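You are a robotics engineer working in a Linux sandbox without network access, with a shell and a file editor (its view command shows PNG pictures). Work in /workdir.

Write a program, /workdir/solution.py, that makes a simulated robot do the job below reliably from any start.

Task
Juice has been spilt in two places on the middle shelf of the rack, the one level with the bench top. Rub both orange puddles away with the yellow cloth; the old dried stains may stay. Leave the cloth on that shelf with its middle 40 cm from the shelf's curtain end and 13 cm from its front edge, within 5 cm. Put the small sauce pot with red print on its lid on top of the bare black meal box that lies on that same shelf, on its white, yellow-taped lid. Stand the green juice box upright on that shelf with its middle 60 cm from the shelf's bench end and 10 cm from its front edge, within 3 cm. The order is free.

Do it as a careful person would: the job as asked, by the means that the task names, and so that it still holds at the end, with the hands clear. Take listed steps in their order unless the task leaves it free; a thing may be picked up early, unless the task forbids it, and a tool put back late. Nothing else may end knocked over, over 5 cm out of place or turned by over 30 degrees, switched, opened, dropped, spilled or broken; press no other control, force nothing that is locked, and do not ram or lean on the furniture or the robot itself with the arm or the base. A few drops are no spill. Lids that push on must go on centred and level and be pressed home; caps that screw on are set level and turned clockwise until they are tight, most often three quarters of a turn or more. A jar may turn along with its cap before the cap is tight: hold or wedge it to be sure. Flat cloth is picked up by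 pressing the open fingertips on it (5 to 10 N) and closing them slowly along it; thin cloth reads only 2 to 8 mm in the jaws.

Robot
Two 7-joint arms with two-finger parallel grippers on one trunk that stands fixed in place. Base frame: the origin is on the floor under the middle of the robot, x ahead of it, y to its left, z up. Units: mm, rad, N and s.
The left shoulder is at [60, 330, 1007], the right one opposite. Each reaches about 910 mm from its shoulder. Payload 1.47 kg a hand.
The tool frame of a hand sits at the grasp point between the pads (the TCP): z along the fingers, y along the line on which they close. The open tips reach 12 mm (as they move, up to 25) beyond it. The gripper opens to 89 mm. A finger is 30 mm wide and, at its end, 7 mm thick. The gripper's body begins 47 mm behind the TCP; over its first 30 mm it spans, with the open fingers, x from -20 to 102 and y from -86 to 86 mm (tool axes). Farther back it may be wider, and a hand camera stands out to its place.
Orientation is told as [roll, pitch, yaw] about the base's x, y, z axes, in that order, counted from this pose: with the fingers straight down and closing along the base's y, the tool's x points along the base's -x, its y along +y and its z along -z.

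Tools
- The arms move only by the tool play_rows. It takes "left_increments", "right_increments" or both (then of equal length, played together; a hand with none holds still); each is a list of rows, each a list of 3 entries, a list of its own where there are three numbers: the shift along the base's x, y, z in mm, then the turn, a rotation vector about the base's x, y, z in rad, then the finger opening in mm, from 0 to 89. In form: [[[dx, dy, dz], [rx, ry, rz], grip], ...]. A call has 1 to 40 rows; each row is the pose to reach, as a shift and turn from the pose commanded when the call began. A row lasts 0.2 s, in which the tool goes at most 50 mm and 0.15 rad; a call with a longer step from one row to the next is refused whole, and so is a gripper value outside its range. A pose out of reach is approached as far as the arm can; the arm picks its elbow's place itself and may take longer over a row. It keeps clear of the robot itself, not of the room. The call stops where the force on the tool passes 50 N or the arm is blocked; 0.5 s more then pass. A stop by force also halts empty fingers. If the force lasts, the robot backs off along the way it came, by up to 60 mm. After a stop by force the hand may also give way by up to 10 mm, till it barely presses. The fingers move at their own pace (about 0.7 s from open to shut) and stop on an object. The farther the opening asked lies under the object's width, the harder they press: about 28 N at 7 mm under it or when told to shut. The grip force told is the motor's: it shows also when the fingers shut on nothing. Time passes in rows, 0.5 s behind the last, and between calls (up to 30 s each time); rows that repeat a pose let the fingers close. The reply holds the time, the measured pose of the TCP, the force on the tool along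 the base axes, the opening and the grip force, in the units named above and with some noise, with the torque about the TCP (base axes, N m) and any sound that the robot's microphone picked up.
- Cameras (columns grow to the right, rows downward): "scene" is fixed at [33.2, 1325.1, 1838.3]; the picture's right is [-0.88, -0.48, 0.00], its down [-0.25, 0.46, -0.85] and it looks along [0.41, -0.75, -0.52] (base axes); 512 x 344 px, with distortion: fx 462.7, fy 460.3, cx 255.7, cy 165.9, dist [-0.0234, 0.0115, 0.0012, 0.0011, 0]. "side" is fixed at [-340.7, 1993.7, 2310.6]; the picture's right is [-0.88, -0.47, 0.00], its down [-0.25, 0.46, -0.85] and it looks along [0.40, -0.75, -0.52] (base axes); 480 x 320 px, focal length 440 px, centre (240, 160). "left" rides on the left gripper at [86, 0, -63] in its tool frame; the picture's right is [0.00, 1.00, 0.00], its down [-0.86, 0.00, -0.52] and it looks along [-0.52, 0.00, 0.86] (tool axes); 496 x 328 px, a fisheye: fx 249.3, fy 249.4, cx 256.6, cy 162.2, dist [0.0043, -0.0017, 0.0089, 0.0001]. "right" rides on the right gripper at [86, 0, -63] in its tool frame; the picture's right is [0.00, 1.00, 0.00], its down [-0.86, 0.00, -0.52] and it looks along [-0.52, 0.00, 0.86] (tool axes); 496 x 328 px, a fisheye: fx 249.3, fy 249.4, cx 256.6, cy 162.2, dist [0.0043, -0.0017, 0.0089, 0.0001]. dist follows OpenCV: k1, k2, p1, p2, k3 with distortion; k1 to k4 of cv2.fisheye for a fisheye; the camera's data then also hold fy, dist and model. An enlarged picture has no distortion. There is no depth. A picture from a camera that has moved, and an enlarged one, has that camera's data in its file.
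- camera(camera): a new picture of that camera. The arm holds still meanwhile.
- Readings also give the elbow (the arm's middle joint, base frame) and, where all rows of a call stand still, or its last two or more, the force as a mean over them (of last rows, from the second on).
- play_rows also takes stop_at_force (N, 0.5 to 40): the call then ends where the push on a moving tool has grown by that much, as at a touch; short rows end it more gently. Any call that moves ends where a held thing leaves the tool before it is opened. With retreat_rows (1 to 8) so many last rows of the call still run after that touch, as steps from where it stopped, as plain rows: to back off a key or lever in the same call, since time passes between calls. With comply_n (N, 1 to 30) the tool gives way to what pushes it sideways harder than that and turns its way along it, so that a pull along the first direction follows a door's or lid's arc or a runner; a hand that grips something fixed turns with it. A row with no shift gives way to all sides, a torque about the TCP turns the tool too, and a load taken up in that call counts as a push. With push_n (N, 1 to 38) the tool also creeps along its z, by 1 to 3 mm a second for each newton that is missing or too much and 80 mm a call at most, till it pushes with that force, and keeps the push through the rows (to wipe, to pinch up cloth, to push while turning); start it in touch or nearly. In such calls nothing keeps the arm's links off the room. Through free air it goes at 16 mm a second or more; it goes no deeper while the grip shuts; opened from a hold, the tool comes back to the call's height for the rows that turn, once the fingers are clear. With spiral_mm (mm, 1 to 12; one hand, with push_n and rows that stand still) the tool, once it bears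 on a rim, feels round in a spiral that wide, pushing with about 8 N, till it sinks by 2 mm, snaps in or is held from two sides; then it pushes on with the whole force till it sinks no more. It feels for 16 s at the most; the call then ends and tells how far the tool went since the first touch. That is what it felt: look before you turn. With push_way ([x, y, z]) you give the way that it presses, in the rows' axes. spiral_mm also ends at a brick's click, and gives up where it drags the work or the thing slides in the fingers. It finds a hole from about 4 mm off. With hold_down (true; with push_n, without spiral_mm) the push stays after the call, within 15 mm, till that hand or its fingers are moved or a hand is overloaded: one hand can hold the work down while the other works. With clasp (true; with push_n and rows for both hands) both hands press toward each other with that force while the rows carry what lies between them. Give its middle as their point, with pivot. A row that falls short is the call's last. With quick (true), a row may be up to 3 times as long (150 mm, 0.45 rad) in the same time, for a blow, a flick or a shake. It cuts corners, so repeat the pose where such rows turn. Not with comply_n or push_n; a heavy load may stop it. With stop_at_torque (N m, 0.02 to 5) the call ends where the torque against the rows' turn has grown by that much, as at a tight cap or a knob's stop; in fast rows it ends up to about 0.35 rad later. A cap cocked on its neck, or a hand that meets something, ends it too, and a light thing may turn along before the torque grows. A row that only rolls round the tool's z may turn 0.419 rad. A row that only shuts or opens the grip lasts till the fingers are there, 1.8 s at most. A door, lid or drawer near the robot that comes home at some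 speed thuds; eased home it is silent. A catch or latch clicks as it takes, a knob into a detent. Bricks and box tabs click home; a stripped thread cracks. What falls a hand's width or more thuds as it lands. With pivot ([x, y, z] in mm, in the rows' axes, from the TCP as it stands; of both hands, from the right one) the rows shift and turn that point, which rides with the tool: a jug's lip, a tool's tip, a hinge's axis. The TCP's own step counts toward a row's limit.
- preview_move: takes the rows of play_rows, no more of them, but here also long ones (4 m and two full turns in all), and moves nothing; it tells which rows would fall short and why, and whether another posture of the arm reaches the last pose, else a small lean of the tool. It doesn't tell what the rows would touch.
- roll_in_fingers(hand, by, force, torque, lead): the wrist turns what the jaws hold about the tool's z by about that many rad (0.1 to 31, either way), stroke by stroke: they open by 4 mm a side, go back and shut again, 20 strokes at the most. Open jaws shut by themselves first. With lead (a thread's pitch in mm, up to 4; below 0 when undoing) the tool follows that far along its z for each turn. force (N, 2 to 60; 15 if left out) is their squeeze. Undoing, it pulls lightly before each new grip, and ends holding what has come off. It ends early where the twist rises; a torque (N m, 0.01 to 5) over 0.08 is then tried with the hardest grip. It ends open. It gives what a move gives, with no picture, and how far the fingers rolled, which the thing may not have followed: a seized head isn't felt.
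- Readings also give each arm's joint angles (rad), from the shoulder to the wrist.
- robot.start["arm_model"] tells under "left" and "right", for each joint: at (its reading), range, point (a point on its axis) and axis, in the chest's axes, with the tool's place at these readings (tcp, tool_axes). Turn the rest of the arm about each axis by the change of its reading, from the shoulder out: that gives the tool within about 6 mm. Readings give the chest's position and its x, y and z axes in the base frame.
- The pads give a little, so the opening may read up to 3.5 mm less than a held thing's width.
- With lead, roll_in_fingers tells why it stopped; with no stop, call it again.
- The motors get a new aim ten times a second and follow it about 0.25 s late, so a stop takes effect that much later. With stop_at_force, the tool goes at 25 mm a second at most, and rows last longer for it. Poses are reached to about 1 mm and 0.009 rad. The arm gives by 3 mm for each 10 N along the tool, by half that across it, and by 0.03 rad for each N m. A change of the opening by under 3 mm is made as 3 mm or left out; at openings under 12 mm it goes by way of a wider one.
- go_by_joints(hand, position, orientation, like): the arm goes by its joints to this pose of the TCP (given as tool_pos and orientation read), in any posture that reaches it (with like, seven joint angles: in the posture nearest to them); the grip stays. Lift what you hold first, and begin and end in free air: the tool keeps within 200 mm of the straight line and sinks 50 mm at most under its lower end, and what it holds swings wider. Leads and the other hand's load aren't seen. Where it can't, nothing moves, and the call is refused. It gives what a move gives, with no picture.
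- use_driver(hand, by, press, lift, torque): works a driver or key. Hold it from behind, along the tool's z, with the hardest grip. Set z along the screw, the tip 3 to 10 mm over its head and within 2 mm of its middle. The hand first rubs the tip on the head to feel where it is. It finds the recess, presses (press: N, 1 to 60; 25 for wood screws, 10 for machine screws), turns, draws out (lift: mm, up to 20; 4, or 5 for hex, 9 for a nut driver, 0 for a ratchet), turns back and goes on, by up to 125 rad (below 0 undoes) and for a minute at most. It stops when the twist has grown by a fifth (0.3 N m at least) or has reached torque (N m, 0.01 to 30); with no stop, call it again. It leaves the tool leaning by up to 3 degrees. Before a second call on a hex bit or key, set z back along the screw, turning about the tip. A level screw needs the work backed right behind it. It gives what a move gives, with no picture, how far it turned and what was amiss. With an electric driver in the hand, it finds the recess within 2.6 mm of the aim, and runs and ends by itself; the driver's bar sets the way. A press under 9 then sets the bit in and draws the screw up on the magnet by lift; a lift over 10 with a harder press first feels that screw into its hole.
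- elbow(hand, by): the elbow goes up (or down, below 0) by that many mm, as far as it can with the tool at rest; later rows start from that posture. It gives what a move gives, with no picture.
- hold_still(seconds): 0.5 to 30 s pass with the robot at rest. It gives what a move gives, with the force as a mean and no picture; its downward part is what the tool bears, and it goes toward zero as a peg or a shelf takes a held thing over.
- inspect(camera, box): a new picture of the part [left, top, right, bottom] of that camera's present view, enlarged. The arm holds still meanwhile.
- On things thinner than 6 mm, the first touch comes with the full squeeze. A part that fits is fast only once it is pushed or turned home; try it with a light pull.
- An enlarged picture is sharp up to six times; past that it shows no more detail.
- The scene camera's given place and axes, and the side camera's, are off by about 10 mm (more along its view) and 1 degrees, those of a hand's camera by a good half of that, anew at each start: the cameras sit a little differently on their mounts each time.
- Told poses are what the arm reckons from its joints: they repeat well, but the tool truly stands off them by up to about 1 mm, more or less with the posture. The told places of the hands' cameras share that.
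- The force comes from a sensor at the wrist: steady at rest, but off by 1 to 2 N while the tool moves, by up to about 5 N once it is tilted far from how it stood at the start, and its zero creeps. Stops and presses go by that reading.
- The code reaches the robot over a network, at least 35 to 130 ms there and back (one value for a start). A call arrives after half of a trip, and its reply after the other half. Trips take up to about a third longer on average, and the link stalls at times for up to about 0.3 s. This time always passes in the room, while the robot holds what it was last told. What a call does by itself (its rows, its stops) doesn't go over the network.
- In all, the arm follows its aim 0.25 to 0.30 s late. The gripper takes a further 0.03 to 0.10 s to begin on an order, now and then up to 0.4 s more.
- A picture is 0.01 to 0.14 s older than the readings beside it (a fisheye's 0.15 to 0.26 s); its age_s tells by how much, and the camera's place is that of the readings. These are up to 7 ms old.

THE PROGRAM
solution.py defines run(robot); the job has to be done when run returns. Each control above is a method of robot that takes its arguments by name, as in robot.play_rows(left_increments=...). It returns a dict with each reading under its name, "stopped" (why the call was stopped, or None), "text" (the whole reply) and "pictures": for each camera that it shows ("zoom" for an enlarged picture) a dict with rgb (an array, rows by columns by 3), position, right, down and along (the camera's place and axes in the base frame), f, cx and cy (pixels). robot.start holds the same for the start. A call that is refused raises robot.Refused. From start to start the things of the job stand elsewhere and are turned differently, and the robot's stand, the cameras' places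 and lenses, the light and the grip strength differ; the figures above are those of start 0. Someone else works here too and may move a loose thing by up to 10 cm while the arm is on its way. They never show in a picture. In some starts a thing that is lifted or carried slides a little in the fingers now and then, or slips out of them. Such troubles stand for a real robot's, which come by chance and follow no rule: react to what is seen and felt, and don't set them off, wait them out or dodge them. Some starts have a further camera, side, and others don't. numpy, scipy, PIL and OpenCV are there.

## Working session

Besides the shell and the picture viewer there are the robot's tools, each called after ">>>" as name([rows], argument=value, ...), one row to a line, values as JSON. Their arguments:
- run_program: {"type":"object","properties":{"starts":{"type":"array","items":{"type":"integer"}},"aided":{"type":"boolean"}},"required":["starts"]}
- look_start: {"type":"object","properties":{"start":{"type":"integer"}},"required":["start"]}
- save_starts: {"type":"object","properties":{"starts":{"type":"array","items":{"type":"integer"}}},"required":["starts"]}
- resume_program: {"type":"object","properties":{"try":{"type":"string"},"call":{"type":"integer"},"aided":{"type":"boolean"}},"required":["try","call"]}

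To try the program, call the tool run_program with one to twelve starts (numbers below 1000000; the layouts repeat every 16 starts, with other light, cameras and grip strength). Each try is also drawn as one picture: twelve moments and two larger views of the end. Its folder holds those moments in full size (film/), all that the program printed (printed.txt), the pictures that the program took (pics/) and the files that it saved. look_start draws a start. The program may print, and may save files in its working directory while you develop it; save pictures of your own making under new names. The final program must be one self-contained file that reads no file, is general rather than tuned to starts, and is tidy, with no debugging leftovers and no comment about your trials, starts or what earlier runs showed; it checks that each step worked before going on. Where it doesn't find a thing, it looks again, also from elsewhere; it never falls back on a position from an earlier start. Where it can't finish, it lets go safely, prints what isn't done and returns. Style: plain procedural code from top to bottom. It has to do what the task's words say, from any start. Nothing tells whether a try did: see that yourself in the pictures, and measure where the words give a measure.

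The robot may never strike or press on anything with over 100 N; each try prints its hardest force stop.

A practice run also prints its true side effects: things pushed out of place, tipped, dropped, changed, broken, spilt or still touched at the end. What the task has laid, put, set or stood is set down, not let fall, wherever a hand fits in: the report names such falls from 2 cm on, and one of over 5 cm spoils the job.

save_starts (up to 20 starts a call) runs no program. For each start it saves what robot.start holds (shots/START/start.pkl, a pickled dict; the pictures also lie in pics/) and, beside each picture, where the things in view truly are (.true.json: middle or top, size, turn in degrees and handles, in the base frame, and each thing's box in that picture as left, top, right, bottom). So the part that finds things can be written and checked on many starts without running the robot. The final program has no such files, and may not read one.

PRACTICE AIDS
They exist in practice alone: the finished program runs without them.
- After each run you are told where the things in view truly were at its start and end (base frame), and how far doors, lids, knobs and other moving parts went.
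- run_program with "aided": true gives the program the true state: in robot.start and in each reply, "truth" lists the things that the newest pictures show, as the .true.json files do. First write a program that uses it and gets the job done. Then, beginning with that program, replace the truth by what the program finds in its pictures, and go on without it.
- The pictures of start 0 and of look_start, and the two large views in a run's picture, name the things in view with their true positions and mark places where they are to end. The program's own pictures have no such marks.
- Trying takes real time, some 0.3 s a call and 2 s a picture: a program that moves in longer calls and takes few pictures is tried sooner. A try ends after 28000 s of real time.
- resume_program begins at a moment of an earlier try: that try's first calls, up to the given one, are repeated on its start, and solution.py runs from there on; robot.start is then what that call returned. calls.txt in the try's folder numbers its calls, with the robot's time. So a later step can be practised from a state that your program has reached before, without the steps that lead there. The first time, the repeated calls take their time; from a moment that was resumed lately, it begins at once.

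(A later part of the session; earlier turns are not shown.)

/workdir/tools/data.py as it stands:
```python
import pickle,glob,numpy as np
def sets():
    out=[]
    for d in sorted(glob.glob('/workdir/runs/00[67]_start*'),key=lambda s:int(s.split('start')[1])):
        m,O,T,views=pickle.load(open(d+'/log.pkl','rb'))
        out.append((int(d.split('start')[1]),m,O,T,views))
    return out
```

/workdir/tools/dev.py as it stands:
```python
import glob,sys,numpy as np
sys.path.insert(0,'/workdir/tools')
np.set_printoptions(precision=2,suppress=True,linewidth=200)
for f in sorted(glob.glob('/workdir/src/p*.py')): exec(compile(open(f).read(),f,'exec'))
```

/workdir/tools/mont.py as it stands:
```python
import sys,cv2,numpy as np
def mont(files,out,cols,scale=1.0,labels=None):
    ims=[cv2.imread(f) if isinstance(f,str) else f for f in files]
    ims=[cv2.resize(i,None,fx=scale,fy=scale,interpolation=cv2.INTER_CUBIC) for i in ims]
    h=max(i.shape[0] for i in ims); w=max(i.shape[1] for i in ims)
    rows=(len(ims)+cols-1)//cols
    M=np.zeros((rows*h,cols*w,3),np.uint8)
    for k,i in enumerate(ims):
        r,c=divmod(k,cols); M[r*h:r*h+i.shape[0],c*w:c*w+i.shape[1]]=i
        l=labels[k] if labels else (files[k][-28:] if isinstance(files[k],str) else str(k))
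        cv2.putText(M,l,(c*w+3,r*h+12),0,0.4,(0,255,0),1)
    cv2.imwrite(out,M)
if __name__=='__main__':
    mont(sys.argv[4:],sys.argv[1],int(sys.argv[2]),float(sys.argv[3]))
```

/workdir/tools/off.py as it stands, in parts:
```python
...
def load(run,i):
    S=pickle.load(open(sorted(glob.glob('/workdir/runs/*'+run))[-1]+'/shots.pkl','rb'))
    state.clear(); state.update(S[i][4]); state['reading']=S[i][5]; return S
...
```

```bash
cd /workdir && cat tools/debug_tail.py tools/shots.py tools/off.py; ls runs/011_start49 runs/011_start49/film; cut -c1-250 runs/011_start49/log.txt | head -150
```

```text
# ---- development only
import time as _time, pickle as _pickle
np.set_printoptions(precision=1, suppress=True, linewidth=200)
_log = open("log.txt", "w"); _shots = []; _t0 = _time.time()
def _say(*a):
    print("%5.1f %4.0f" % (state["reading"].get("time", 0) if "reading" in state else 0, _time.time() - _t0), *a, file=_log, flush=True)
def _yp(R):
    return "yaw %.2f pitch %.2f" % (np.arctan2(R[1, 2], R[0, 2]), np.arccos(-R[2, 2]))
def _things():
    return " ".join("%s(%.0f,%.0f,%.0f,%.0f%s)" % (n[0], *t["position"], np.degrees(np.arctan2(t["axes"][1, 0], t["axes"][0, 0])), "" if t["axes"][2,2] > .995 else " T%.0f" % np.degrees(np.arccos(t["axes"][2,2]))) for n, t in state["things"].items())
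def _wrap(name, after, before=None):
    f = globals()[name]
    def g(*a, **k):
        t = _time.time()
        if before: before(*a, **k)
        r = f(*a, **k); after(r, _time.time() - t, *a, **k); return r
    globals()[name] = g
def _after_play(r, t, hand, poses, opening=None, **k):
    p, R = tool_pose(hand)
    _say("   play", hand[0], len(poses), p.round(0), _yp(R), "w %.1f g %.0f F" % (reading(hand, "width"), reading(hand, "grasp_force")), reading(hand, "wrist_force"), list(k)[:1] or "", (r or "")[:150])
def _after_take(r, t, hand, picture, arms):
    _shots.append((hand, picture, arms, _truth[0], _pickle.loads(_pickle.dumps({k: v for k, v in state.items() if k not in ("robot", "reading")})), {k: v for k, v in state["reading"].items() if k != "pictures"}))
    _say("  look#%d" % (len(_shots) - 1), hand[0], "".join(n[0] for n in r), _things(), "wet", [int(b.sum() * 16) for b in blobs(state["wet"], 40)])
    T = _truth[0]
    if T:
        T = T if isinstance(T, list) else T["things"]
        _say("    truth", " ".join("%s(%.0f,%.0f,%.0f,y%s,t%s)" % (x["name"][:5], *((np.array(x["centre"]) - state["origin"]) @ state["turn"]), x.get("yaw"), x.get("tilt")) for x in T if x["name"] in ("cleaning cloth", "chilli sauce pot", "taped box of rice", "juice box")))
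def _after_option(r, t, options, sequel=None):
    if r is None: _say("  NO OPTION of", len(options), "best", sorted(round(o["cost"], 2) for o in options)[:3], "%.1fs" % t)
    elif sequel or state["held"]: _say("  plan", r["hand"], "cost %.2f total %.2f" % (r["cost"], r["total"]), r["corners"][-1][0].round(0), _yp(r["corners"][-1][1]), "vias", len(r["way"]) - 2, "%.1fs" % t)
_wrap("play", _after_play); _wrap("take_in", _after_take); _wrap("best_option", _after_option)
_wrap("fit_rack", lambda r, t, *a: _say("rack", r[0] * [1, 1, 1, 57.3], "support %.2f" % r[2]))
for _n in ("transfer", "wipe", "put_away", "pick_up", "set_down", "pinch_cloth"):
    _wrap(_n, lambda r, t, *a, _n=_n, **k: _say("<" + _n, bool(r)), lambda *a, _n=_n, **k: _say(">" + _n, *[x for x in a if not isinstance(x, dict)]))
_run = run; _truth = [None]
class _Robot:
    def __init__(self, robot): self._r = robot
    def __getattr__(self, n): return getattr(self._r, n)
    def camera(self, **k):
        r = self._r.camera(**k); _truth[0] = r.get("truth"); return r
def run(robot):
    robot = _Robot(robot)
    try: _run(robot)
    finally:
        _say("END", _things()); _pickle.dump(_shots, open("shots.pkl", "wb"))
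# python3 tools/shots.py RUN idx,idx,.. cols scale  -> v/a.png (pictures of log.txt's look#)
import sys,glob,pickle,cv2,numpy as np
sys.path.insert(0,'/workdir/tools')
from mont import mont
ims=[];lab=[]
for spec in sys.argv[1].split('+'):
    run,idx=spec.split(':')
    S=pickle.load(open(sorted(glob.glob('/workdir/runs/*'+run))[-1]+'/shots.pkl','rb'))
    for i in eval('['+idx+']'):
        im=S[i][1]['rgb'][...,::-1]; ims.append(cv2.convertScaleAbs(im,alpha=min(2.5,105/im.mean()))); lab.append('%s #%d'%(run,i))
mont(ims,'/workdir/v/a.png',int(sys.argv[2]),float(sys.argv[3]),lab)
from dev import *
import pickle,glob,time
def load(run,i):
    S=pickle.load(open(sorted(glob.glob('/workdir/runs/*'+run))[-1]+'/shots.pkl','rb'))
    state.clear(); state.update(S[i][4]); state['reading']=S[i][5]; return S
def yp(R): return 'yaw %.2f pitch %.2f'%(np.arctan2(R[1,2],R[0,2]),np.arccos(-R[2,2]))
def parts(sph,hand,without=()):
    names=[n for n in FURNITURE if n not in without]+[n for n in state['things'] if n not in without]+['arm']*5
    S=surroundings(hand,without); g=gaps(sph,S).reshape(-1,len(names)).min(0)
    return {n:int(x) for n,x,c in zip(names,g,S[4]) if np.exp(-x/c)>.04}
runs/011_start49:
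calls.txt
film
film.png
log.txt
pics
printed.txt
shots.pkl
solution.py

runs/011_start49/film:
00_0s.png
01_37s.png
02_59s.png
03_87s.png
04_106s.png
05_137s.png
06_164s.png
07_211s.png
08_252s.png
09_318s.png
10_375s.png
11_450s.png
  7.1   41 rack [759.3 149.1 909.3   0.1] support 0.88
 21.0   65    play r 7 [-35. 221. 220.] yaw 0.08 pitch 0.90 w 88.8 g 0 F [-0.1  0.   0.1]  
 23.0   69    play r 6 [-35. 429. 220.] yaw 0.23 pitch 0.90 w 88.8 g 0 F [0.3 0.2 0.1]  
 26.1   78    play r 10 [-200.   92.  251.] yaw 0.01 pitch 0.65 w 88.8 g 0 F [0.  0.3 0.2]  
 28.2   82    play l 7 [-34. 679. 220.] yaw -0.08 pitch 0.90 w 88.8 g 0 F [ 0.6 -0.2  0.2]  
 30.7   88    play l 8 [-35. 860. 220.] yaw 0.06 pitch 0.90 w 88.8 g 0 F [ 0.2 -0.1  0.2]  
 30.7   90 rack [759.5 149.1 909.2   0.1] support 0.83
 30.7   92   look#0 r mjp m(121,182,0,146) j(202,460,0,2) p(296,330,0,0) wet [15152, 1872, 64, 48]
 30.7   92     truth clean(121,800,12,yNone,tNone) chill(295,330,16,y62.0,t0) taped(120,183,25,y-34.0,t0) juice(200,461,59,y-90.0,t0)
 30.7   93   look#1 r mjp m(122,183,0,146) j(202,462,0,2) p(296,333,0,0) wet [16688, 4720, 2560, 64, 48]
 30.7   93     truth clean(121,800,12,yNone,tNone) chill(295,330,16,y62.0,t0) taped(120,183,25,y-34.0,t0) juice(200,461,59,y-90.0,t0)
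 30.7   96   look#2 l jpc m(122,183,0,146) j(200,459,0,-3) p(296,333,0,0) c(123,798,0,4) wet [16688, 4816, 3440, 64, 48]
 30.7   96     truth clean(121,800,12,yNone,tNone) chill(295,330,16,y62.0,t0) taped(120,183,25,y-34.0,t0) juice(200,461,59,y-90.0,t0)
 30.7   97   look#3 l c m(122,183,0,146) j(200,459,0,-3) p(296,333,0,0) c(121,799,0,8) wet [16688, 4800, 3408, 64, 48]
 30.7   97     truth clean(121,800,12,yNone,tNone) chill(295,330,16,y62.0,t0) taped(120,183,25,y-34.0,t0) juice(200,461,59,y-90.0,t0)
 37.5  109    play l 7 [-200.  811.  250.] yaw 0.01 pitch 0.65 w 88.8 g 0 F [ 0.6  0.  -0.1]  
 39.5  113    play r 7 [-30. 200. 220.] yaw 0.06 pitch 0.90 w 88.8 g 0 F [-0.1  0.7  0. ]  
 39.5  114   look#4 r mjp m(121,182,0,146) j(200,460,0,3) p(295,331,0,0) c(121,799,0,8) wet [16320, 4800, 3408, 352, 64, 64]
 39.5  114     truth clean(121,800,12,yNone,tNone) chill(295,330,16,y62.0,t0) taped(120,183,25,y-34.0,t0) juice(200,461,59,y-90.0,t0)
 42.1  119    play r 6 [-29. 399. 220.] yaw 0.20 pitch 0.90 w 88.8 g 0 F [-0.1  0.   0.2]  
 42.1  121   look#5 r mjp m(122,183,0,146) j(201,461,0,3) p(296,334,0,0) c(121,799,0,8) wet [15488, 4672, 3520, 352, 64, 64]
 42.1  121     truth clean(121,800,12,yNone,tNone) chill(295,330,16,y62.0,t0) taped(120,183,25,y-34.0,t0) juice(200,461,59,y-90.0,t0)
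 45.6  127    play r 6 [-31. 600. 220.] yaw 0.33 pitch 0.90 w 88.8 g 0 F [-0.1  0.1  0.2]  
 45.6  129   look#6 r jpc m(122,183,0,146) j(203,459,0,-5) p(296,331,0,0) c(124,798,0,6) wet [15488, 4768, 3488, 352, 64, 64]
 45.6  129     truth clean(121,800,12,yNone,tNone) chill(295,330,16,y62.0,t0) taped(120,183,25,y-34.0,t0) juice(200,461,59,y-90.0,t0)
 51.0  139    play r 15 [-200.   92.  251.] yaw 0.00 pitch 0.66 w 88.8 g 0 F [0.  0.1 0.2]  
 52.7  142    play l 5 [-30. 800. 219.] yaw 0.00 pitch 0.90 w 88.8 g 0 F [0.5 0.  0.4]  
 52.7  144   look#7 l jc m(122,183,0,146) j(200,462,0,-1) p(296,331,0,0) c(119,798,0,7) wet [15488, 4752, 3424, 352, 64, 64, 48]
 52.7  144     truth clean(121,800,12,yNone,tNone) chill(295,330,16,y62.0,t0) taped(120,183,25,y-34.0,t0) juice(200,461,59,y-90.0,t0)
 55.4  150    play l 6 [ -30. 1001.  221.] yaw 0.17 pitch 0.91 w 88.8 g 0 F [0.4 0.2 0.4]  
 55.4  152   look#8 l c m(122,183,0,146) j(200,462,0,-1) p(296,331,0,0) c(119,795,0,4) wet [15488, 4720, 3664, 352, 64, 64]
 55.4  152     truth clean(121,800,12,yNone,tNone) chill(295,330,16,y62.0,t0) taped(120,183,25,y-34.0,t0) juice(200,461,59,y-90.0,t0)
 58.5  159    play l 7 [-200.  811.  250.] yaw 0.01 pitch 0.65 w 88.8 g 0 F [0.2 0.1 0.1]  
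 62.0  164    play r 10 [109. 198. 220.] yaw 0.05 pitch 0.90 w 88.8 g 0 F [0.2 0.3 0.1]  
 62.0  166   look#9 r mjpb m(121,182,0,146) j(202,461,0,2) p(296,329,0,0) c(119,795,0,4) b(299,138,0,-1) wet [15488, 4848, 3664, 352, 64, 64]
 62.0  166     truth clean(121,800,12,yNone,tNone) chill(295,330,16,y62.0,t0) taped(120,183,25,y-34.0,t0) juice(200,461,59,y-90.0,t0)
 62.0  166 >transfer pot
 62.0  167   plan right cost 0.12 total 0.29 [296. 329.  33.] yaw -0.34 pitch 0.65 vias 1 0.3s
 62.0  167 >pick_up pot
 66.1  176    play r 8 [256. 345.  91.] yaw -0.34 pitch 0.65 w 84.0 g 0 F [0.4 0.1 0.8]  
 66.1  179   look#10 r p m(121,182,0,146) j(202,461,0,2) p(296,329,0,0) c(119,795,0,4) b(299,138,0,-1) wet [15488, 4848, 3664, 352, 64, 64]
 66.1  179     truth clean(121,800,12,yNone,tNone) chill(295,330,16,y62.0,t0) taped(120,183,25,y-34.0,t0) juice(200,461,59,y-90.0,t0)
 68.4  182    play r 3 [272. 337.  64.] yaw -0.34 pitch 0.65 w 84.0 g 0 F [0.3 0.2 0.4]  
 68.4  185   look#11 r p m(121,182,0,146) j(202,461,0,2) p(296,328,0,0) c(119,795,0,4) b(299,138,0,-1) wet [15488, 4848, 3664, 352, 64, 64]
 68.4  185     truth clean(121,800,12,yNone,tNone) chill(295,330,16,y62.0,t0) taped(120,183,25,y-34.0,t0) juice(200,461,59,y-90.0,t0)
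 71.2  192    play r 6 [295. 328.  33.] yaw -0.34 pitch 0.65 w 84.0 g 0 F [0.4 0.4 0.4] ['stop_at_force'] 
 73.8  201    play r 1 [296. 329.  32.] yaw -0.34 pitch 0.65 w 51.3 g 12 F [0.  0.1 0.1]  
 73.8  201 <pick_up True
 73.8  201 >set_down right pot 54.0
 74.9  206    play r 2 [297. 330.  44.] yaw -0.34 pitch 0.65 w 51.9 g 14 F [ 0.4  0.  -0.3]  
 74.9  206   plan right cost 0.07 total 0.37 [121. 182.  96.] yaw -0.09 pitch 0.65 vias 1 0.5s
 80.9  231    play r 24 [121. 181.  97.] yaw -0.09 pitch 0.65 w 51.3 g 12 F [ 0.3  0.1 -0.5]  
 80.9  234   look#12 r mb m(121,182,0,146) j(202,461,0,2) p(121,181,66,15) c(119,795,0,4) b(299,138,0,-1) wet [15488, 4848, 3664, 352, 64, 64]
 80.9  234     truth clean(121,800,12,yNone,tNone) chill(121,181,82,y76.0,t0) taped(120,183,25,y-34.0,t0) juice(200,461,59,y-90.0,t0)
 84.2  247    play r 11 [122. 181.  82.] yaw -0.09 pitch 0.65 w 51.3 g 12 F [0.3 0.1 0.9] ['stop_at_force'] stopped in row 11 (right hand): the force on the tool changed by as much as was asked; the commanded pose now lies on the row's line, as far a
 85.5  251    play r 1 [122. 181.  82.] yaw -0.09 pitch 0.65 w 78.3 g 0 F [0.4 0.2 0.3]  
 87.1  256    play r 5 [ 89. 184. 143.] yaw -0.10 pitch 0.65 w 78.3 g 0 F [ 0.3 -0.1 -0.1]  
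 87.1  256 <set_down True
 89.1  263    play r 5 [-49. 181. 220.] yaw 0.06 pitch 0.90 w 88.8 g 0 F [ 0.3  0.5 -0.1]  
 89.1  265   look#13 r mjpb m(121,182,0,146) j(202,460,0,2) p(122,182,50,15) c(119,795,0,4) b(299,138,0,-1) wet [15488, 4848, 3664, 352, 64, 64]
 89.1  265     truth clean(121,800,12,yNone,tNone) chill(121,182,67,y76.0,t0) taped(120,183,25,y-34.0,t0) juice(200,461,59,y-90.0,t0)
 89.1  265 <transfer True
 89.1  265 >transfer juice
 89.1  266   plan right cost 0.10 total 0.24 [202. 460.  72.] yaw 0.04 pitch 1.15 vias 1 0.6s
 89.1  266 >pick_up juice
 93.2  275    play r 11 [139. 458. 101.] yaw 0.04 pitch 1.15 w 78.0 g 0 F [ 0.3  0.2 -0.1]  
 93.2  279   look#14 r j m(121,182,0,146) j(201,460,0,1) p(122,182,50,15) c(119,795,0,4) b(299,138,0,-1) wet [15488, 4880, 3440, 352, 64, 64]
 93.2  279     truth clean(121,800,12,yNone,tNone) chill(121,182,67,y76.0,t0) taped(120,183,25,y-34.0,t0) juice(200,461,59,y-90.0,t0)
 95.3  285    play r 2 [163. 459.  90.] yaw 0.04 pitch 1.16 w 78.0 g 0 F [0.2 0.3 0.1]  
 95.3  287   look#15 r j m(121,182,0,146) j(203,460,0,2) p(122,182,50,15) c(119,795,0,4) b(299,138,0,-1) wet [15488, 4816, 3472, 352, 64, 64]
 95.3  287     truth clean(121,800,12,yNone,tNone) chill(121,182,67,y76.0,t0) taped(120,183,25,y-34.0,t0) juice(200,461,59,y-90.0,t0)
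 98.6  295    play r 6 [203. 460.  71.] yaw 0.04 pitch 1.15 w 78.0 g 0 F [0.  0.2 0. ] ['stop_at_force'] 
100.4  302    play r 1 [203. 460.  71.] yaw 0.04 pitch 1.15 w 45.3 g 13 F [-0.2  0.2  0.1]  
100.4  302 <pick_up True
100.4  302 >set_down right juice 48.0
102.0  312    play r 2 [202. 460.  86.] yaw 0.04 pitch 1.15 w 44.7 g 12 F [ 0.6  0.6 -0.2]  
102.0  312   plan right cost 0.00 total 0.06 [100. 600.  85.] yaw 0.26 pitch 1.15 vias 2 0.0s
106.0  332    play r 16 [100. 599.  85.] yaw 0.26 pitch 1.15 w 45.3 g 13 F [ 0.2 -0.2  0. ]  
106.0  337   look#16 r  m(121,182,0,146) j(100,600,14,15) p(122,182,50,15) c(119,795,0,4) b(299,138,0,-1) wet [15488, 4816, 3376, 352, 64, 64]
106.0  337     truth clean(121,800,12,yNone,tNone) chill(121,182,67,y76.0,t0) taped(120,183,25,y-34.0,t0) juice(98,599,61,y-74.0,t6)
108.7  349    play r 10 [101. 599.  84.] yaw 0.26 pitch 1.15 w 45.3 g 12 F [0.8 0.1 0. ] ['stop_at_force'] stopped in row 4 (right hand): the force on the tool changed by as much as was asked; the commanded pose now lies on the row's line, as far alo
109.7  354    play r 1 [100. 600.  84.] yaw 0.26 pitch 1.15 w 71.7 g 0 F [-0.2  0.   0. ]  
111.5  362    play r 5 [ 49. 585. 118.] yaw 0.26 pitch 1.15 w 71.7 g 0 F [ 0.1 -0.1  0. ]  
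111.5  362 <set_down True
113.3  367    play r 5 [-70. 600. 220.] yaw 0.35 pitch 0.90 w 88.8 g 0 F [ 0.  -0.1  0.2]  
113.3  370   look#17 r jp m(121,182,0,146) j(108,600,0,9) p(83,595,0,0) c(119,795,0,4) b(299,138,0,-1) wet [15488, 3488, 3408, 352, 64, 64]
113.3  370     truth clean(121,800,12,yNone,tNone) chill(121,182,67,y76.0,t0) taped(120,183,25,y-34.0,t0) juice(105,600,59,y-74.0,t0)
113.3  370 <transfer True
115.1  373    play r 1 [-62. 599. 220.] yaw 0.33 pitch 0.89 w 88.8 g 0 F [-0.3  0.2 -0.2]  
115.1  377   look#18 r jp m(121,182,0,146) j(109,598,0,9) p(86,595,0,0) c(119,795,0,4) b(299,138,0,-1) wet [15488, 3520, 3360, 352, 64, 64, 48]
115.1  377     truth clean(121,800,12,yNone,tNone) chill(121,182,67,y76.0,t0) taped(120,183,25,y-34.0,t0) juice(105,600,59,y-74.0,t0)
117.1  382    play r 1 [-84. 596. 220.] yaw 0.34 pitch 0.90 w 88.8 g 0 F [0.  0.  0.1]  
117.1  385   look#19 r jp m(121,182,0,146) j(108,600,0,11) p(84,595,0,0) c(119,795,0,4) b(299,138,0,-1) wet [15488, 3488, 3360, 352, 64, 64]
117.1  385     truth clean(121,800,12,yNone,tNone) chill(121,182,67,y76.0,t0) taped(120,183,25,y-34.0,t0) juice(105,600,59,y-74.0,t0)
122.1  397    play r 14 [-201.   91.  250.] yaw 0.01 pitch 0.65 w 88.8 g 0 F [0.  0.  0.1]  
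123.8  402    play l 5 [-51. 796. 221.] yaw 0.02 pitch 0.90 w 88.8 g 0 F [0.1 0.1 0.2]  
123.8  405   look#20 l jc m(121,182,0,146) j(106,600,0,12) p(84,595,0,0) c(120,799,0,4) b(299,138,0,-1) wet [15488, 3984, 3504, 352, 64, 64, 48, 48]
123.8  405     truth clean(121,800,12,yNone,tNone) chill(121,182,67,y76.0,t0) taped(120,183,25,y-34.0,t0) juice(105,600,59,y-74.0,t0)
123.8  405 >transfer pot
123.8  407   plan left cost 0.11 total 0.31 [ 84. 595.  32.] yaw 0.14 pitch 0.85 vias 1 0.6s
123.8  407 >pick_up pot
129.4  419    play l 8 [ 32. 588.  77.] yaw 0.13 pitch 0.86 w 84.0 g 0 F [ 0.2 -0.1  0.3]  
129.4  422   look#21 l jp m(121,182,0,146) j(105,600,0,14) p(84,595,0,0) c(120,799,0,4) b(299,138,0,-1) wet [15488, 3472, 3424, 352, 112, 64, 64, 64, 48]
129.4  422     truth clean(121,800,12,yNone,tNone) chill(121,182,67,y76.0,t0) taped(120,183,25,y-34.0,t0) juice(105,600,59,y-74.0,t0)
131.9  428    play l 2 [ 52. 590.  60.] yaw 0.14 pitch 0.85 w 84.0 g 0 F [ 0.6 -0.1  1. ]  
131.9  431   look#22 l jp m(121,182,0,146) j(104,600,0,17) p(84,595,0,0) c(120,799,0,4) b(299,138,0,-1) wet [15488, 4160, 3536, 352, 64, 64, 48]
131.9  431     truth clean(121,800,12,yNone,tNone) chill(121,182,67,y76.0,t0) taped(120,183,25,y-34.0,t0) juice(105,600,59,y-74.0,t0)
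135.9  439    play l 6 [ 84. 595.  32.] yaw 0.13 pitch 0.85 w 84.0 g 0 F [0.5 0.1 0.3] ['stop_at_force'] 
137.2  444    play l 1 [ 83. 596.  32.] yaw 0.13 pitch 0.85 w 48.3 g 6 F [0.4 0.5 0.4]  
137.2  444 <pick_up True
137.2  444 >set_down left pot 54.0
138.2  448    play l 2 [ 83. 596.  45.] yaw 0.13 pitch 0.84 w 48.0 g 5 F [ 0.5  0.1 -1.5]  
138.2  449   plan left cost 0.07 total 0.52 [121. 182.  96.] yaw -0.32 pitch 0.85 vias 1 0.6s
145.8  486    play l 39 [ 69. 223.  75.] yaw -0.26 pitch 0.85 w 45.9 g 0 F [-0.6  0.8  1.5]  stopped in row 32 (left hand): the held thing left the tool; the commanded pose is now the measured one
145.8  486 <set_down False
145.8  486 >put_away left 54.0
147.1  491    play l 1 [ 69. 223.  75.] yaw -0.26 pitch 0.85 w 78.0 g 0 F [0.4 0.  0.2]  
148.8  496    play l 5 [ 36. 233. 135.] yaw -0.26 pitch 0.85 w 78.0 g 0 F [0.2 0.  0.2]  
148.8  496 <put_away False
154.3  510    play l 17 [-199.  811.  251.] yaw -0.00 pitch 0.65 w 78.0 g 0 F [ 0.6 -0.1  0.3]  
160.7  529    play r 5 [-100.  223.  219.] yaw 0.09 pitch 0.90 w 88.8 g 0 F [ 0.  -0.2 -0.1]  
160.7  532   look#23 r p c(120,799,0,4) b(299,138,0,-1) p(185,118,0,0) wet [15488, 4624, 3536, 352, 64, 64, 48]
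160.7  532     truth clean(121,800,12,yNone,tNone) chill(136,134,67,y94.0,t0) taped(135,134,25,y-16.0,t0) juice(136,228,18,y-105.0,t90)
160.7  532 <transfer True
160.7  532 >transfer pot
164.3  540    play r 3 [-49. 182. 221.] yaw 0.05 pitch 0.91 w 88.8 g 0 F [-0.1  0.3  0.2]  
164.3  543   look#24 r p c(120,799,0,4) b(299,138,0,-1) p(177,126,0,0) wet [15488, 4624, 3536, 352, 64, 64, 48]
164.3  543     truth clean(121,800,12,yNone,tNone) chill(136,134,67,y94.0,t0) taped(135,134,25,y-16.0,t0) juice(136,228,18,y-105.0,t90)
167.6  549    play r 5 [-69.  51. 220.] yaw 0.47 pitch 0.90 w 88.8 g 0 F [ 0.3 -0.5  0.2]  
167.6  552   look#25 r p c(120,799,0,4) b(299,138,0,-1) p(179,144,0,0) wet [15488, 4624, 3536, 352, 64, 64, 48]
167.6  552     truth clean(121,800,12,yNone,tNone) chill(136,134,67,y94.0,t0) taped(135,134,25,y-16.0,t0) juice(136,228,18,y-105.0,t90)
172.4  560    play r 9 [-19. 277. 220.] yaw -0.38 pitch 0.90 w 88.8 g 0 F [ 0.5 -0.1  0. ]  
172.4  562   look#26 r mpb c(120,799,0,4) b(299,138,0,-1) p(138,134,50,0) m(138,140,0,164) wet [15488, 5216, 3536, 352, 64, 64, 48]
172.4  562     truth clean(121,800,12,yNone,tNone) chill(136,134,67,y94.0,t0) taped(135,134,25,y-16.0,t0) juice(136,228,18,y-105.0,t90)
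172.4  564   plan right cost 0.15 total 0.29 [138. 134.  82.] yaw -0.28 pitch 0.75 vias 0 0.4s
172.4  564 >pick_up pot
177.4  572    play r 6 [ 91. 148. 135.] yaw -0.28 pitch 0.75 w 83.7 g 0 F [ 0.2 -0.2  0.1]  
177.4  574   look#27 r mpb c(120,799,0,4) b(299,138,0,-1) p(136,135,50,0) m(136,135,0,164) wet [15488, 5216, 3536, 352, 64, 64, 48]
177.4  574     truth clean(121,800,12,yNone,tNone) chill(136,134,67,y94.0,t0) taped(135,134,25,y-16.0,t0) juice(136,228,18,y-105.0,t90)
178.9  578    play r 2 [110. 143. 113.] yaw -0.27 pitch 0.75 w 83.7 g 0 F [ 0.3 -0.2  0.3]  
178.9  579   look#28 r mpb c(120,799,0,4) b(299,138,0,-1) p(137,134,50,0) m(136,135,0,164) wet [15488, 5216, 3536, 352, 64, 64, 48]
178.9  579     truth clean(121,800,12,yNone,tNone) chill(136,134,67,y94.0,t0) taped(135,134,25,y-16.0,t0) juice(136,228,18,y-105.0,t90)
181.7  586    play r 6 [137. 135.  82.] yaw -0.28 pitch 0.75 w 83.7 g 0 F [0.2 0.  0. ] ['stop_at_force'] 
183.7  593    play r 1 [136. 134.  82.] yaw -0.28 pitch 0.75 w 51.9 g 13 F [ 0.2 -0.3  0.3]  
183.7  593 <pick_up True
183.7  593 >set_down right pot 54.0
184.8  597    play r 2 [136. 134.  96.] yaw -0.28 pitch 0.75 w 51.9 g 13 F [ 0.1 -0.2 -0.6]  
184.8  597   plan right cost 0.07 total 0.08 [136. 135.  96.] yaw -0.29 pitch 0.75 vias 0 0.0s
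185.7  600    play r 1 [137. 134.  96.] yaw -0.28 pitch 0.75 w 51.9 g 13 F [ 0.2 -0.2 -0.6]  
185.7  602   look#29 r b c(120,799,0,4) b(299,138,0,-1) p(137,134,64,0) m(136,135,0,164) wet [15488, 5216, 3536, 352, 64, 64, 48]
```

```bash
cd /workdir && for s in 56 61 62; do echo == $s; grep -E "look#|truth|>|<" runs/011_start$s/log.txt | sed -E 's/wet \[.*//; s/clean\([^)]*\)//; s/ c\([^)]*\)//; s/ b\([^)]*\)//' | awk 'BEGIN{p=""} /truth/{t=$0; sub(/^.*truth/,"",t); if(t==p) next; p=t} {print}' | cut -c1-150 | head -48; done
```

```text
== 56
 30.1   91   look#0 r mjpb m(87,276,0,178) j(201,462,0,4) p(237,299,0,0) 
 30.1   91     truth  chill(235,300,15,y-4.0,t0) taped(85,277,24,y177.0,t0) juice(200,462,58,y-90.0,t0)
 30.1   91   look#1 r mjpb m(85,279,0,177) j(200,462,0,2) p(234,301,0,0) 
 30.1   91   look#2 l mjpbc m(85,279,0,177) j(200,458,0,-5) p(234,301,0,0) 
 30.1   92   look#3 l jc m(85,279,0,177) j(200,458,0,-5) p(234,301,0,0) 
 30.1   92 >transfer pot
 30.1   95 >pick_up pot
 42.2  120   look#4 r mp m(85,279,0,177) j(200,458,0,-5) p(237,300,0,0) 
 43.8  128   look#5 r mp m(85,279,0,177) j(200,458,0,-5) p(235,300,0,0) 
 48.5  155 <pick_up True
 48.5  155 >set_down right pot 54.0
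 54.9  188   look#6 r b m(85,279,0,177) j(200,458,0,-5) p(85,279,64,38) 
 54.9  188     truth  chill(85,279,78,y39.0,t1) taped(85,277,24,y177.0,t0) juice(200,462,58,y-90.0,t0)
 60.6  205 <set_down True
 62.9  214   look#7 r mjpb m(85,279,0,177) j(199,460,0,3) p(86,278,50,39) 
 62.9  214     truth  chill(86,279,66,y39.0,t0) taped(85,277,24,y177.0,t0) juice(200,462,58,y-90.0,t0)
 62.9  214 <transfer True
 62.9  214 >transfer juice
 62.9  217 >pick_up juice
 68.5  234   look#8 r j m(85,279,0,177) j(200,460,0,0) p(86,278,50,39) 
 71.6  245   look#9 r j m(85,279,0,177) j(201,459,0,2) p(86,278,50,39) 
 76.0  261 <pick_up True
 76.0  261 >set_down right juice 48.0
 80.9  293   look#10 r  m(85,279,0,177) j(100,599,14,14) p(86,278,50,39) 
 80.9  293     truth  chill(86,279,66,y39.0,t0) taped(85,277,24,y177.0,t0) juice(99,600,72,y-77.0,t1)
 87.5  326 <set_down True
 90.0  336   look#11 r mjpc m(85,279,0,177) j(101,600,0,13) p(78,596,0,0) 
 90.0  336     truth  chill(86,279,66,y39.0,t0) taped(85,277,24,y177.0,t0) juice(99,601,58,y-77.0,t0)
 90.0  336 <transfer True
 91.5  342   look#12 r mjpc m(85,279,0,177) j(100,599,0,8) p(78,596,0,0) 
 93.0  349   look#13 r mjp m(85,279,0,177) j(99,601,0,12) p(78,596,0,0) 
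100.2  370   look#14 l jc m(85,279,0,177) j(102,600,0,12) p(78,596,0,0) 
100.2  370 >transfer pot
100.2  376 >pick_up pot
108.7  399   look#15 l j m(85,279,0,177) j(101,601,0,14) p(78,596,0,0) 
111.0  408   look#16 l j m(85,279,0,177) j(102,599,0,13) p(78,596,0,0) 
118.6  430   look#17 l j m(85,279,0,177) j(102,599,0,13) p(78,596,0,0) 
118.6  430     truth  chill(86,279,66,y39.0,t0) taped(85,277,24,y177.0,t0) juice(99,600,58,y-78.0,t0)
118.6  430 <pick_up False
118.6  432 >pick_up pot
122.4  444   look#18 l jp m(85,279,0,177) j(102,599,0,13) p(78,596,0,0) 
124.9  452   look#19 l j m(85,279,0,177) j(102,599,0,14) p(78,596,0,0) 
130.3  469 <pick_up True
130.3  469 >set_down left pot 54.0
138.6  507   look#20 l  m(85,279,0,177) j(102,599,0,14) p(85,278,64,-12) 
138.6  507     truth  chill(91,212,66,y53.0,t0) taped(90,208,24,y-169.0,t0) juice(108,275,122,y-93.0,t2)
143.1  526 <set_down False
143.1  526 >put_away left 54.0
== 61
 33.6   95   look#0 r mjp m(116,200,0,-1) j(202,460,0,1) p(47,472,0,0) 
 33.6   95     truth  chill(46,470,16,y34.0,t0) taped(115,200,25,y179.0,t0) juice(200,459,59,y-90.0,t0)
 33.6   96   look#1 l mjp m(116,204,0,-1) j(202,459,0,1) p(49,471,0,0) 
 33.6   97   look#2 l jpc m(116,204,0,-1) j(200,459,0,-4) p(46,471,0,0) 
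 33.6   97   look#3 l c m(116,204,0,-1) j(200,459,0,-4) p(46,471,0,0) 
 47.6  135   look#4 l mjp m(114,201,0,-1) j(199,457,0,2) p(48,470,0,0) 
 51.1  145   look#5 l mjp m(115,205,0,-1) j(199,460,0,6) p(47,471,0,0) 
 54.2  156   look#6 l jpc m(115,205,0,-1) j(201,461,0,-2) p(47,473,0,0) 
 57.5  171   look#7 l pc m(115,205,0,-1) j(201,461,0,-2) p(47,473,0,0) 
 60.1  181   look#8 l c m(115,205,0,-1) j(201,461,0,-2) p(47,473,0,0) 
 67.0  205   look#9 l mjb m(117,200,0,-1) j(203,457,0,-15) p(47,473,0,0) 
 67.0  205 >transfer pot
 67.0  209 >pick_up pot
 74.7  233   look#10 l p m(117,200,0,-1) j(203,457,0,-15) p(69,491,0,0) 
 74.7  233     truth  chill(90,506,16,y33.0,t0) taped(115,200,25,y179.0,t0) juice(200,459,59,y-90.0,t0)
 74.7  233 <pick_up False
 74.7  235 >pick_up pot
 78.4  248   look#11 l p m(117,200,0,-1) j(203,457,0,-15) p(105,521,0,0) 
 78.4  248     truth  chill(106,519,16,y33.0,t0) taped(115,200,25,y179.0,t0) juice(200,459,59,y-90.0,t0)
 78.4  248 <pick_up False
 78.4  251 >pick_up pot
 82.9  267   look#12 l p m(117,200,0,-1) j(203,457,0,-15) p(106,520,0,0) 
 85.3  279   look#13 l p m(117,200,0,-1) j(203,457,0,-15) p(107,519,0,0) 
 89.9  293 <pick_up True
 89.9  293 >set_down left pot 54.0
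 98.4  338   look#14 l b m(117,200,0,-1) j(203,457,0,-15) p(117,201,64,-8) 
 98.4  338     truth  chill(117,201,80,y25.0,t0) taped(115,200,25,y179.0,t0) juice(200,459,59,y-90.0,t0)
104.1  360 <set_down True
106.1  368   look#15 l mjpb m(117,200,0,-1) j(198,455,0,2) p(117,201,50,-9) 
106.1  368     truth  chill(116,200,67,y24.0,t0) taped(115,200,25,y179.0,t0) juice(200,459,59,y-90.0,t0)
106.1  368 <transfer True
106.1  368 >transfer juice
106.1  369 >pick_up juice
110.0  383   look#16 l j m(117,200,0,-1) j(202,459,0,0) p(117,201,50,-9) 
112.2  392   look#17 l j m(117,200,0,-1) j(202,459,0,1) p(117,201,50,-9) 
117.4  407 <pick_up True
117.4  407 >set_down left juice 48.0
122.4  434   look#18 l  m(117,200,0,-1) j(100,600,15,2) p(117,201,50,-9) 
122.4  434     truth  chill(116,200,67,y24.0,t0) taped(115,200,25,y179.0,t0) juice(98,600,73,y-87.0,t0)
129.0  463 <set_down True
132.5  476   look#19 l jpc m(117,200,0,-1) j(100,601,0,4) p(77,601,0,0) 
132.5  476     truth  chill(116,200,67,y24.0,t0) taped(115,200,25,y179.0,t0) juice(99,600,59,y-86.0,t0)
132.5  476 <transfer True
134.6  485   look#20 l jpc m(117,200,0,-1) j(100,601,0,4) p(77,600,0,0) 
137.2  493   look#21 l jp m(117,200,0,-1) j(99,600,0,2) p(75,600,0,0) 
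142.3  508   look#22 l jc m(117,200,0,-1) j(101,599,0,2) p(75,600,0,0) 
142.3  508 >transfer pot
142.3  511 >pick_up pot
== 62
 29.9   77   look#0 r mjpb m(79,180,0,8) j(203,462,0,4) p(72,514,0,0) 
 29.9   77     truth  chill(70,514,17,y30.0,t0) taped(78,181,26,y-172.0,t0) juice(200,461,60,y-90.0,t0)
 29.9   77   look#1 r mjpb m(79,183,0,8) j(201,462,0,2) p(71,515,0,0) 
 29.9   78   look#2 l jpc m(79,183,0,8) j(200,460,0,-3) p(71,515,0,0) 
 29.9   79   look#3 l pc m(79,183,0,8) j(200,460,0,-3) p(71,515,0,0) 
 29.9   79 >transfer pot
 29.9   81 >pick_up pot
 38.6   97   look#4 l p m(79,183,0,8) j(200,460,0,-3) p(69,512,0,0) 
 41.1  102   look#5 l p m(79,183,0,8) j(200,460,0,-3) p(73,513,0,0) 
 46.7  114 <pick_up True
 46.7  114 >set_down left pot 54.0
 55.7  140   look#6 l mb m(79,183,0,8) j(200,460,0,-3) p(80,183,64,-15) 
 55.7  140     truth  chill(77,184,81,y16.0,t0) taped(78,181,26,y-172.0,t0) juice(200,461,60,y-90.0,t0)
 61.8  159 <set_down True
 68.6  185   look#7 r mjpb m(79,180,0,8) j(200,459,0,2) p(80,183,50,-15) 
 68.6  185     truth  chill(78,184,68,y16.0,t0) taped(78,181,26,y-172.0,t0) juice(200,461,60,y-90.0,t0)
 68.6  185 <transfer True
 68.6  185 >transfer juice
 68.6  186 >pick_up juice
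 72.4  199   look#8 r j m(79,180,0,8) j(201,458,0,1) p(80,183,50,-15) 
 74.6  207   look#9 r j m(79,180,0,8) j(202,458,0,3) p(80,183,50,-15) 
 79.8  223 <pick_up True
 79.8  223 >set_down right juice 48.0
 84.8  253   look#10 r  m(79,180,0,8) j(100,599,15,16) p(80,183,50,-15) 
 84.8  253     truth  chill(78,184,68,y16.0,t0) taped(78,181,26,y-172.0,t0) juice(98,599,75,y-76.0,t0)
 92.1  288 <set_down True
 93.9  296   look#11 r jpc m(79,180,0,8) j(103,598,0,9) p(80,595,0,0) 
 93.9  296     truth  chill(78,184,68,y16.0,t0) taped(78,181,26,y-172.0,t0) juice(98,600,60,y-76.0,t0)
 93.9  296 <transfer True
 95.7  305   look#12 r jpc m(79,180,0,8) j(103,597,0,9) p(80,595,0,0) 
 97.6  314   look#13 r jp m(79,180,0,8) j(102,597,0,9) p(79,595,0,0) 
111.3  358   look#14 l jc m(79,180,0,8) j(100,597,0,9) p(79,595,0,0) 
111.3  358 >transfer pot
111.3  359 >pick_up pot
115.9  376   look#15 l jp m(79,180,0,8) j(99,598,0,11) p(79,595,0,0) 
118.3  386   look#16 l j m(79,180,0,8) j(100,598,0,14) p(79,595,0,0) 
123.3  400 <pick_up True
123.3  400 >set_down left pot 54.0
133.6  451 <set_down False
133.6  451 >put_away left 54.0
136.7  460 <put_away False
143.5  484   look#17 r mp m(81,164,0,8) p(87,85,0,0) 
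143.5  484     truth  chill(83,94,24,y14.0,t29) taped(80,167,26,y-172.0,t0) juice(97,172,110,y-112.0,t0)
143.5  484 <transfer True
143.5  484 >transfer pot
143.5  486 <transfer False
143.5  486 >transfer juice
151.7  508   look#18 l mbc m(81,164,0,8) p(87,85,0,0) 
```

```bash
cd /workdir && python3 tools/shots.py '011_start49:17,21,23,26' 2 1.5
```

```text
(no output)
```

View /workdir/v/a.png

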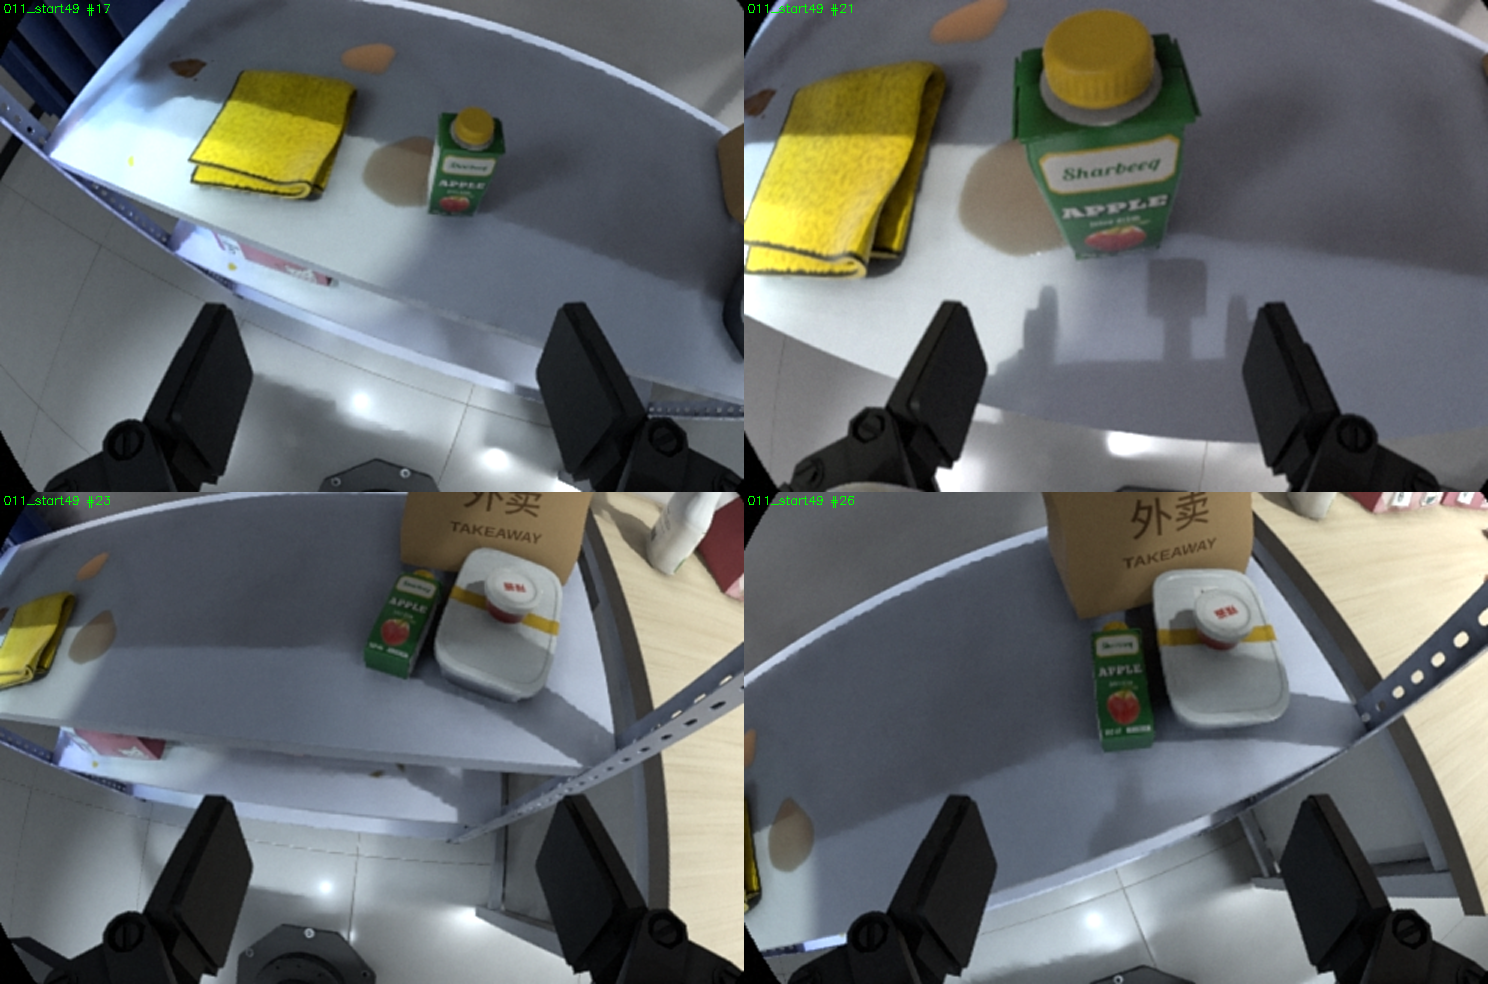

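```bash
cd /workdir && cat tools/dev.py tools/t_loc.py | head -80; python3 - <<'E'
import pickle,glob
for f in sorted(glob.glob('runs/*/shots.pkl')):
    S=pickle.load(open(f,'rb')); print(f,len(S),len(S[0]) if S else 0, end=' | ')
S=pickle.load(open('runs/011_start49/shots.pkl','rb'))
T=S[26][3]; T=T if isinstance(T,list) else T['things']
print()
for x in T:
    if x['name'] in('juice box','chilli sauce pot'): print(x)
print([x['name'] for x in T])
E
nproc
```

```text
import glob,sys,numpy as np
sys.path.insert(0,'/workdir/tools')
np.set_printoptions(precision=2,suppress=True,linewidth=200)
for f in sorted(glob.glob('/workdir/src/p*.py')): exec(compile(open(f).read(),f,'exec'))
from dev import *
from data import sets
import pickle,time
cal=pickle.load(open('/workdir/v/cal.pkl','rb')); D=sets()
names={'pot':'chilli sauce pot','meal box':'taped box of rice','juice':'juice box','bag':None}
if len(sys.argv)>1: names={n:names[n] for n in sys.argv[1].split(',')}
rows={}; tt={n:0 for n in names}
for s,m,O,T,V in D:
    state['origin'],state['turn']=org,turn=rack_frame(cal[s][0]); load_arm_model({'arm_model':m,'chest position':[0,0,1007]})
    for i,(tag,h,r,p) in enumerate(V[2:]):
        sph=np.vstack([arm_spheres(k,np.array(r[k+'_joint angles']),r[k+'_width']) for k in HANDS])
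        v=add_colours(make_view(p,cal[s][1][h],org,turn),sph)
        for n,tn in names.items():
            t=time.time(); sc,seen,pos,R=search(v,n); tt[n]+=time.time()-t
            if pos is None: continue
            true=(np.array(T[tn]['centre'])-org)@turn if tn else np.array([298,136,0])
            ty=np.radians(T[tn]['yaw'])-cal[s][0][3]+(np.pi/2 if n=='juice' else 0) if tn else 0
            dy=(np.arctan2(R[1,0],R[0,0])-ty+np.pi/2)%np.pi-np.pi/2 if n!='pot' else 0
            rows.setdefault((n,h,tag),[]).append([s,sc,*(pos-true)[:2],np.degrees(dy),seen])
print(tt)
for n in names:
  print('==',n)
  for k in sorted(rows):
    if k[0]!=n: continue
    a=np.array(rows[k]); ok=np.hypot(a[:,2],a[:,3])<12
    g=ok&(a[:,5]>.8)
    print(k[1:],'n',g.sum(),*(['score',a[g,1].min().round(2),np.median(a[g,1]).round(2),'max',np.abs(a[g,2:5]).max(0).round(0)] if g.any() else []),'part',[(round(float(x[1]),2),round(float(x[5]),1)) for x in a[ok&~g][:4]],'FALSE',[(int(x[0]),round(float(x[1]),2),round(float(x[5]),2)) for x in sorted(a[~ok],key=lambda x:-x[1])[:4] if x[1]>.55])
runs/008_start32/shots.pkl 0 0 | runs/009_start32/shots.pkl 77 6 | runs/010_start36/shots.pkl 23 6 | runs/010_start37/shots.pkl 15 6 | runs/010_start38/shots.pkl 17 6 | runs/010_start41/shots.pkl 28 6 | runs/010_start42/shots.pkl 15 6 | runs/010_start43/shots.pkl 17 6 | runs/011_start49/shots.pkl 87 6 | runs/011_start50/shots.pkl 21 6 | runs/011_start51/shots.pkl 15 6 | runs/011_start55/shots.pkl 15 6 | runs/011_start56/shots.pkl 79 6 | runs/011_start60/shots.pkl 15 6 | runs/011_start61/shots.pkl 92 6 | runs/011_start62/shots.pkl 83 6 | runs/011_start63/shots.pkl 15 6 | runs/011_start64/shots.pkl 15 6 | 
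{'name': 'chilli sauce pot', 'centre': [686.0, -317.0, 976.0], 'size': [54.0, 54.0, 32.0], 'yaw': 94.0, 'tilt': 0, 'foot_top_z': [959.0, 992.0]}
{'name': 'juice box', 'centre': [686.0, -223.0, 927.0], 'size': [48.0, 38.0, 118.0], 'yaw': -105.0, 'tilt': 90, 'foot_top_z': [908.0, 947.0]}
['cleaning cloth', 'middle rack shelf', 'chilli sauce pot', 'taped box of rice', 'juice box', 'lid', 'order label', 'bag of order seven', 'bag of order one', 'order slip', 'order slip', 'bag of order two']
2
```

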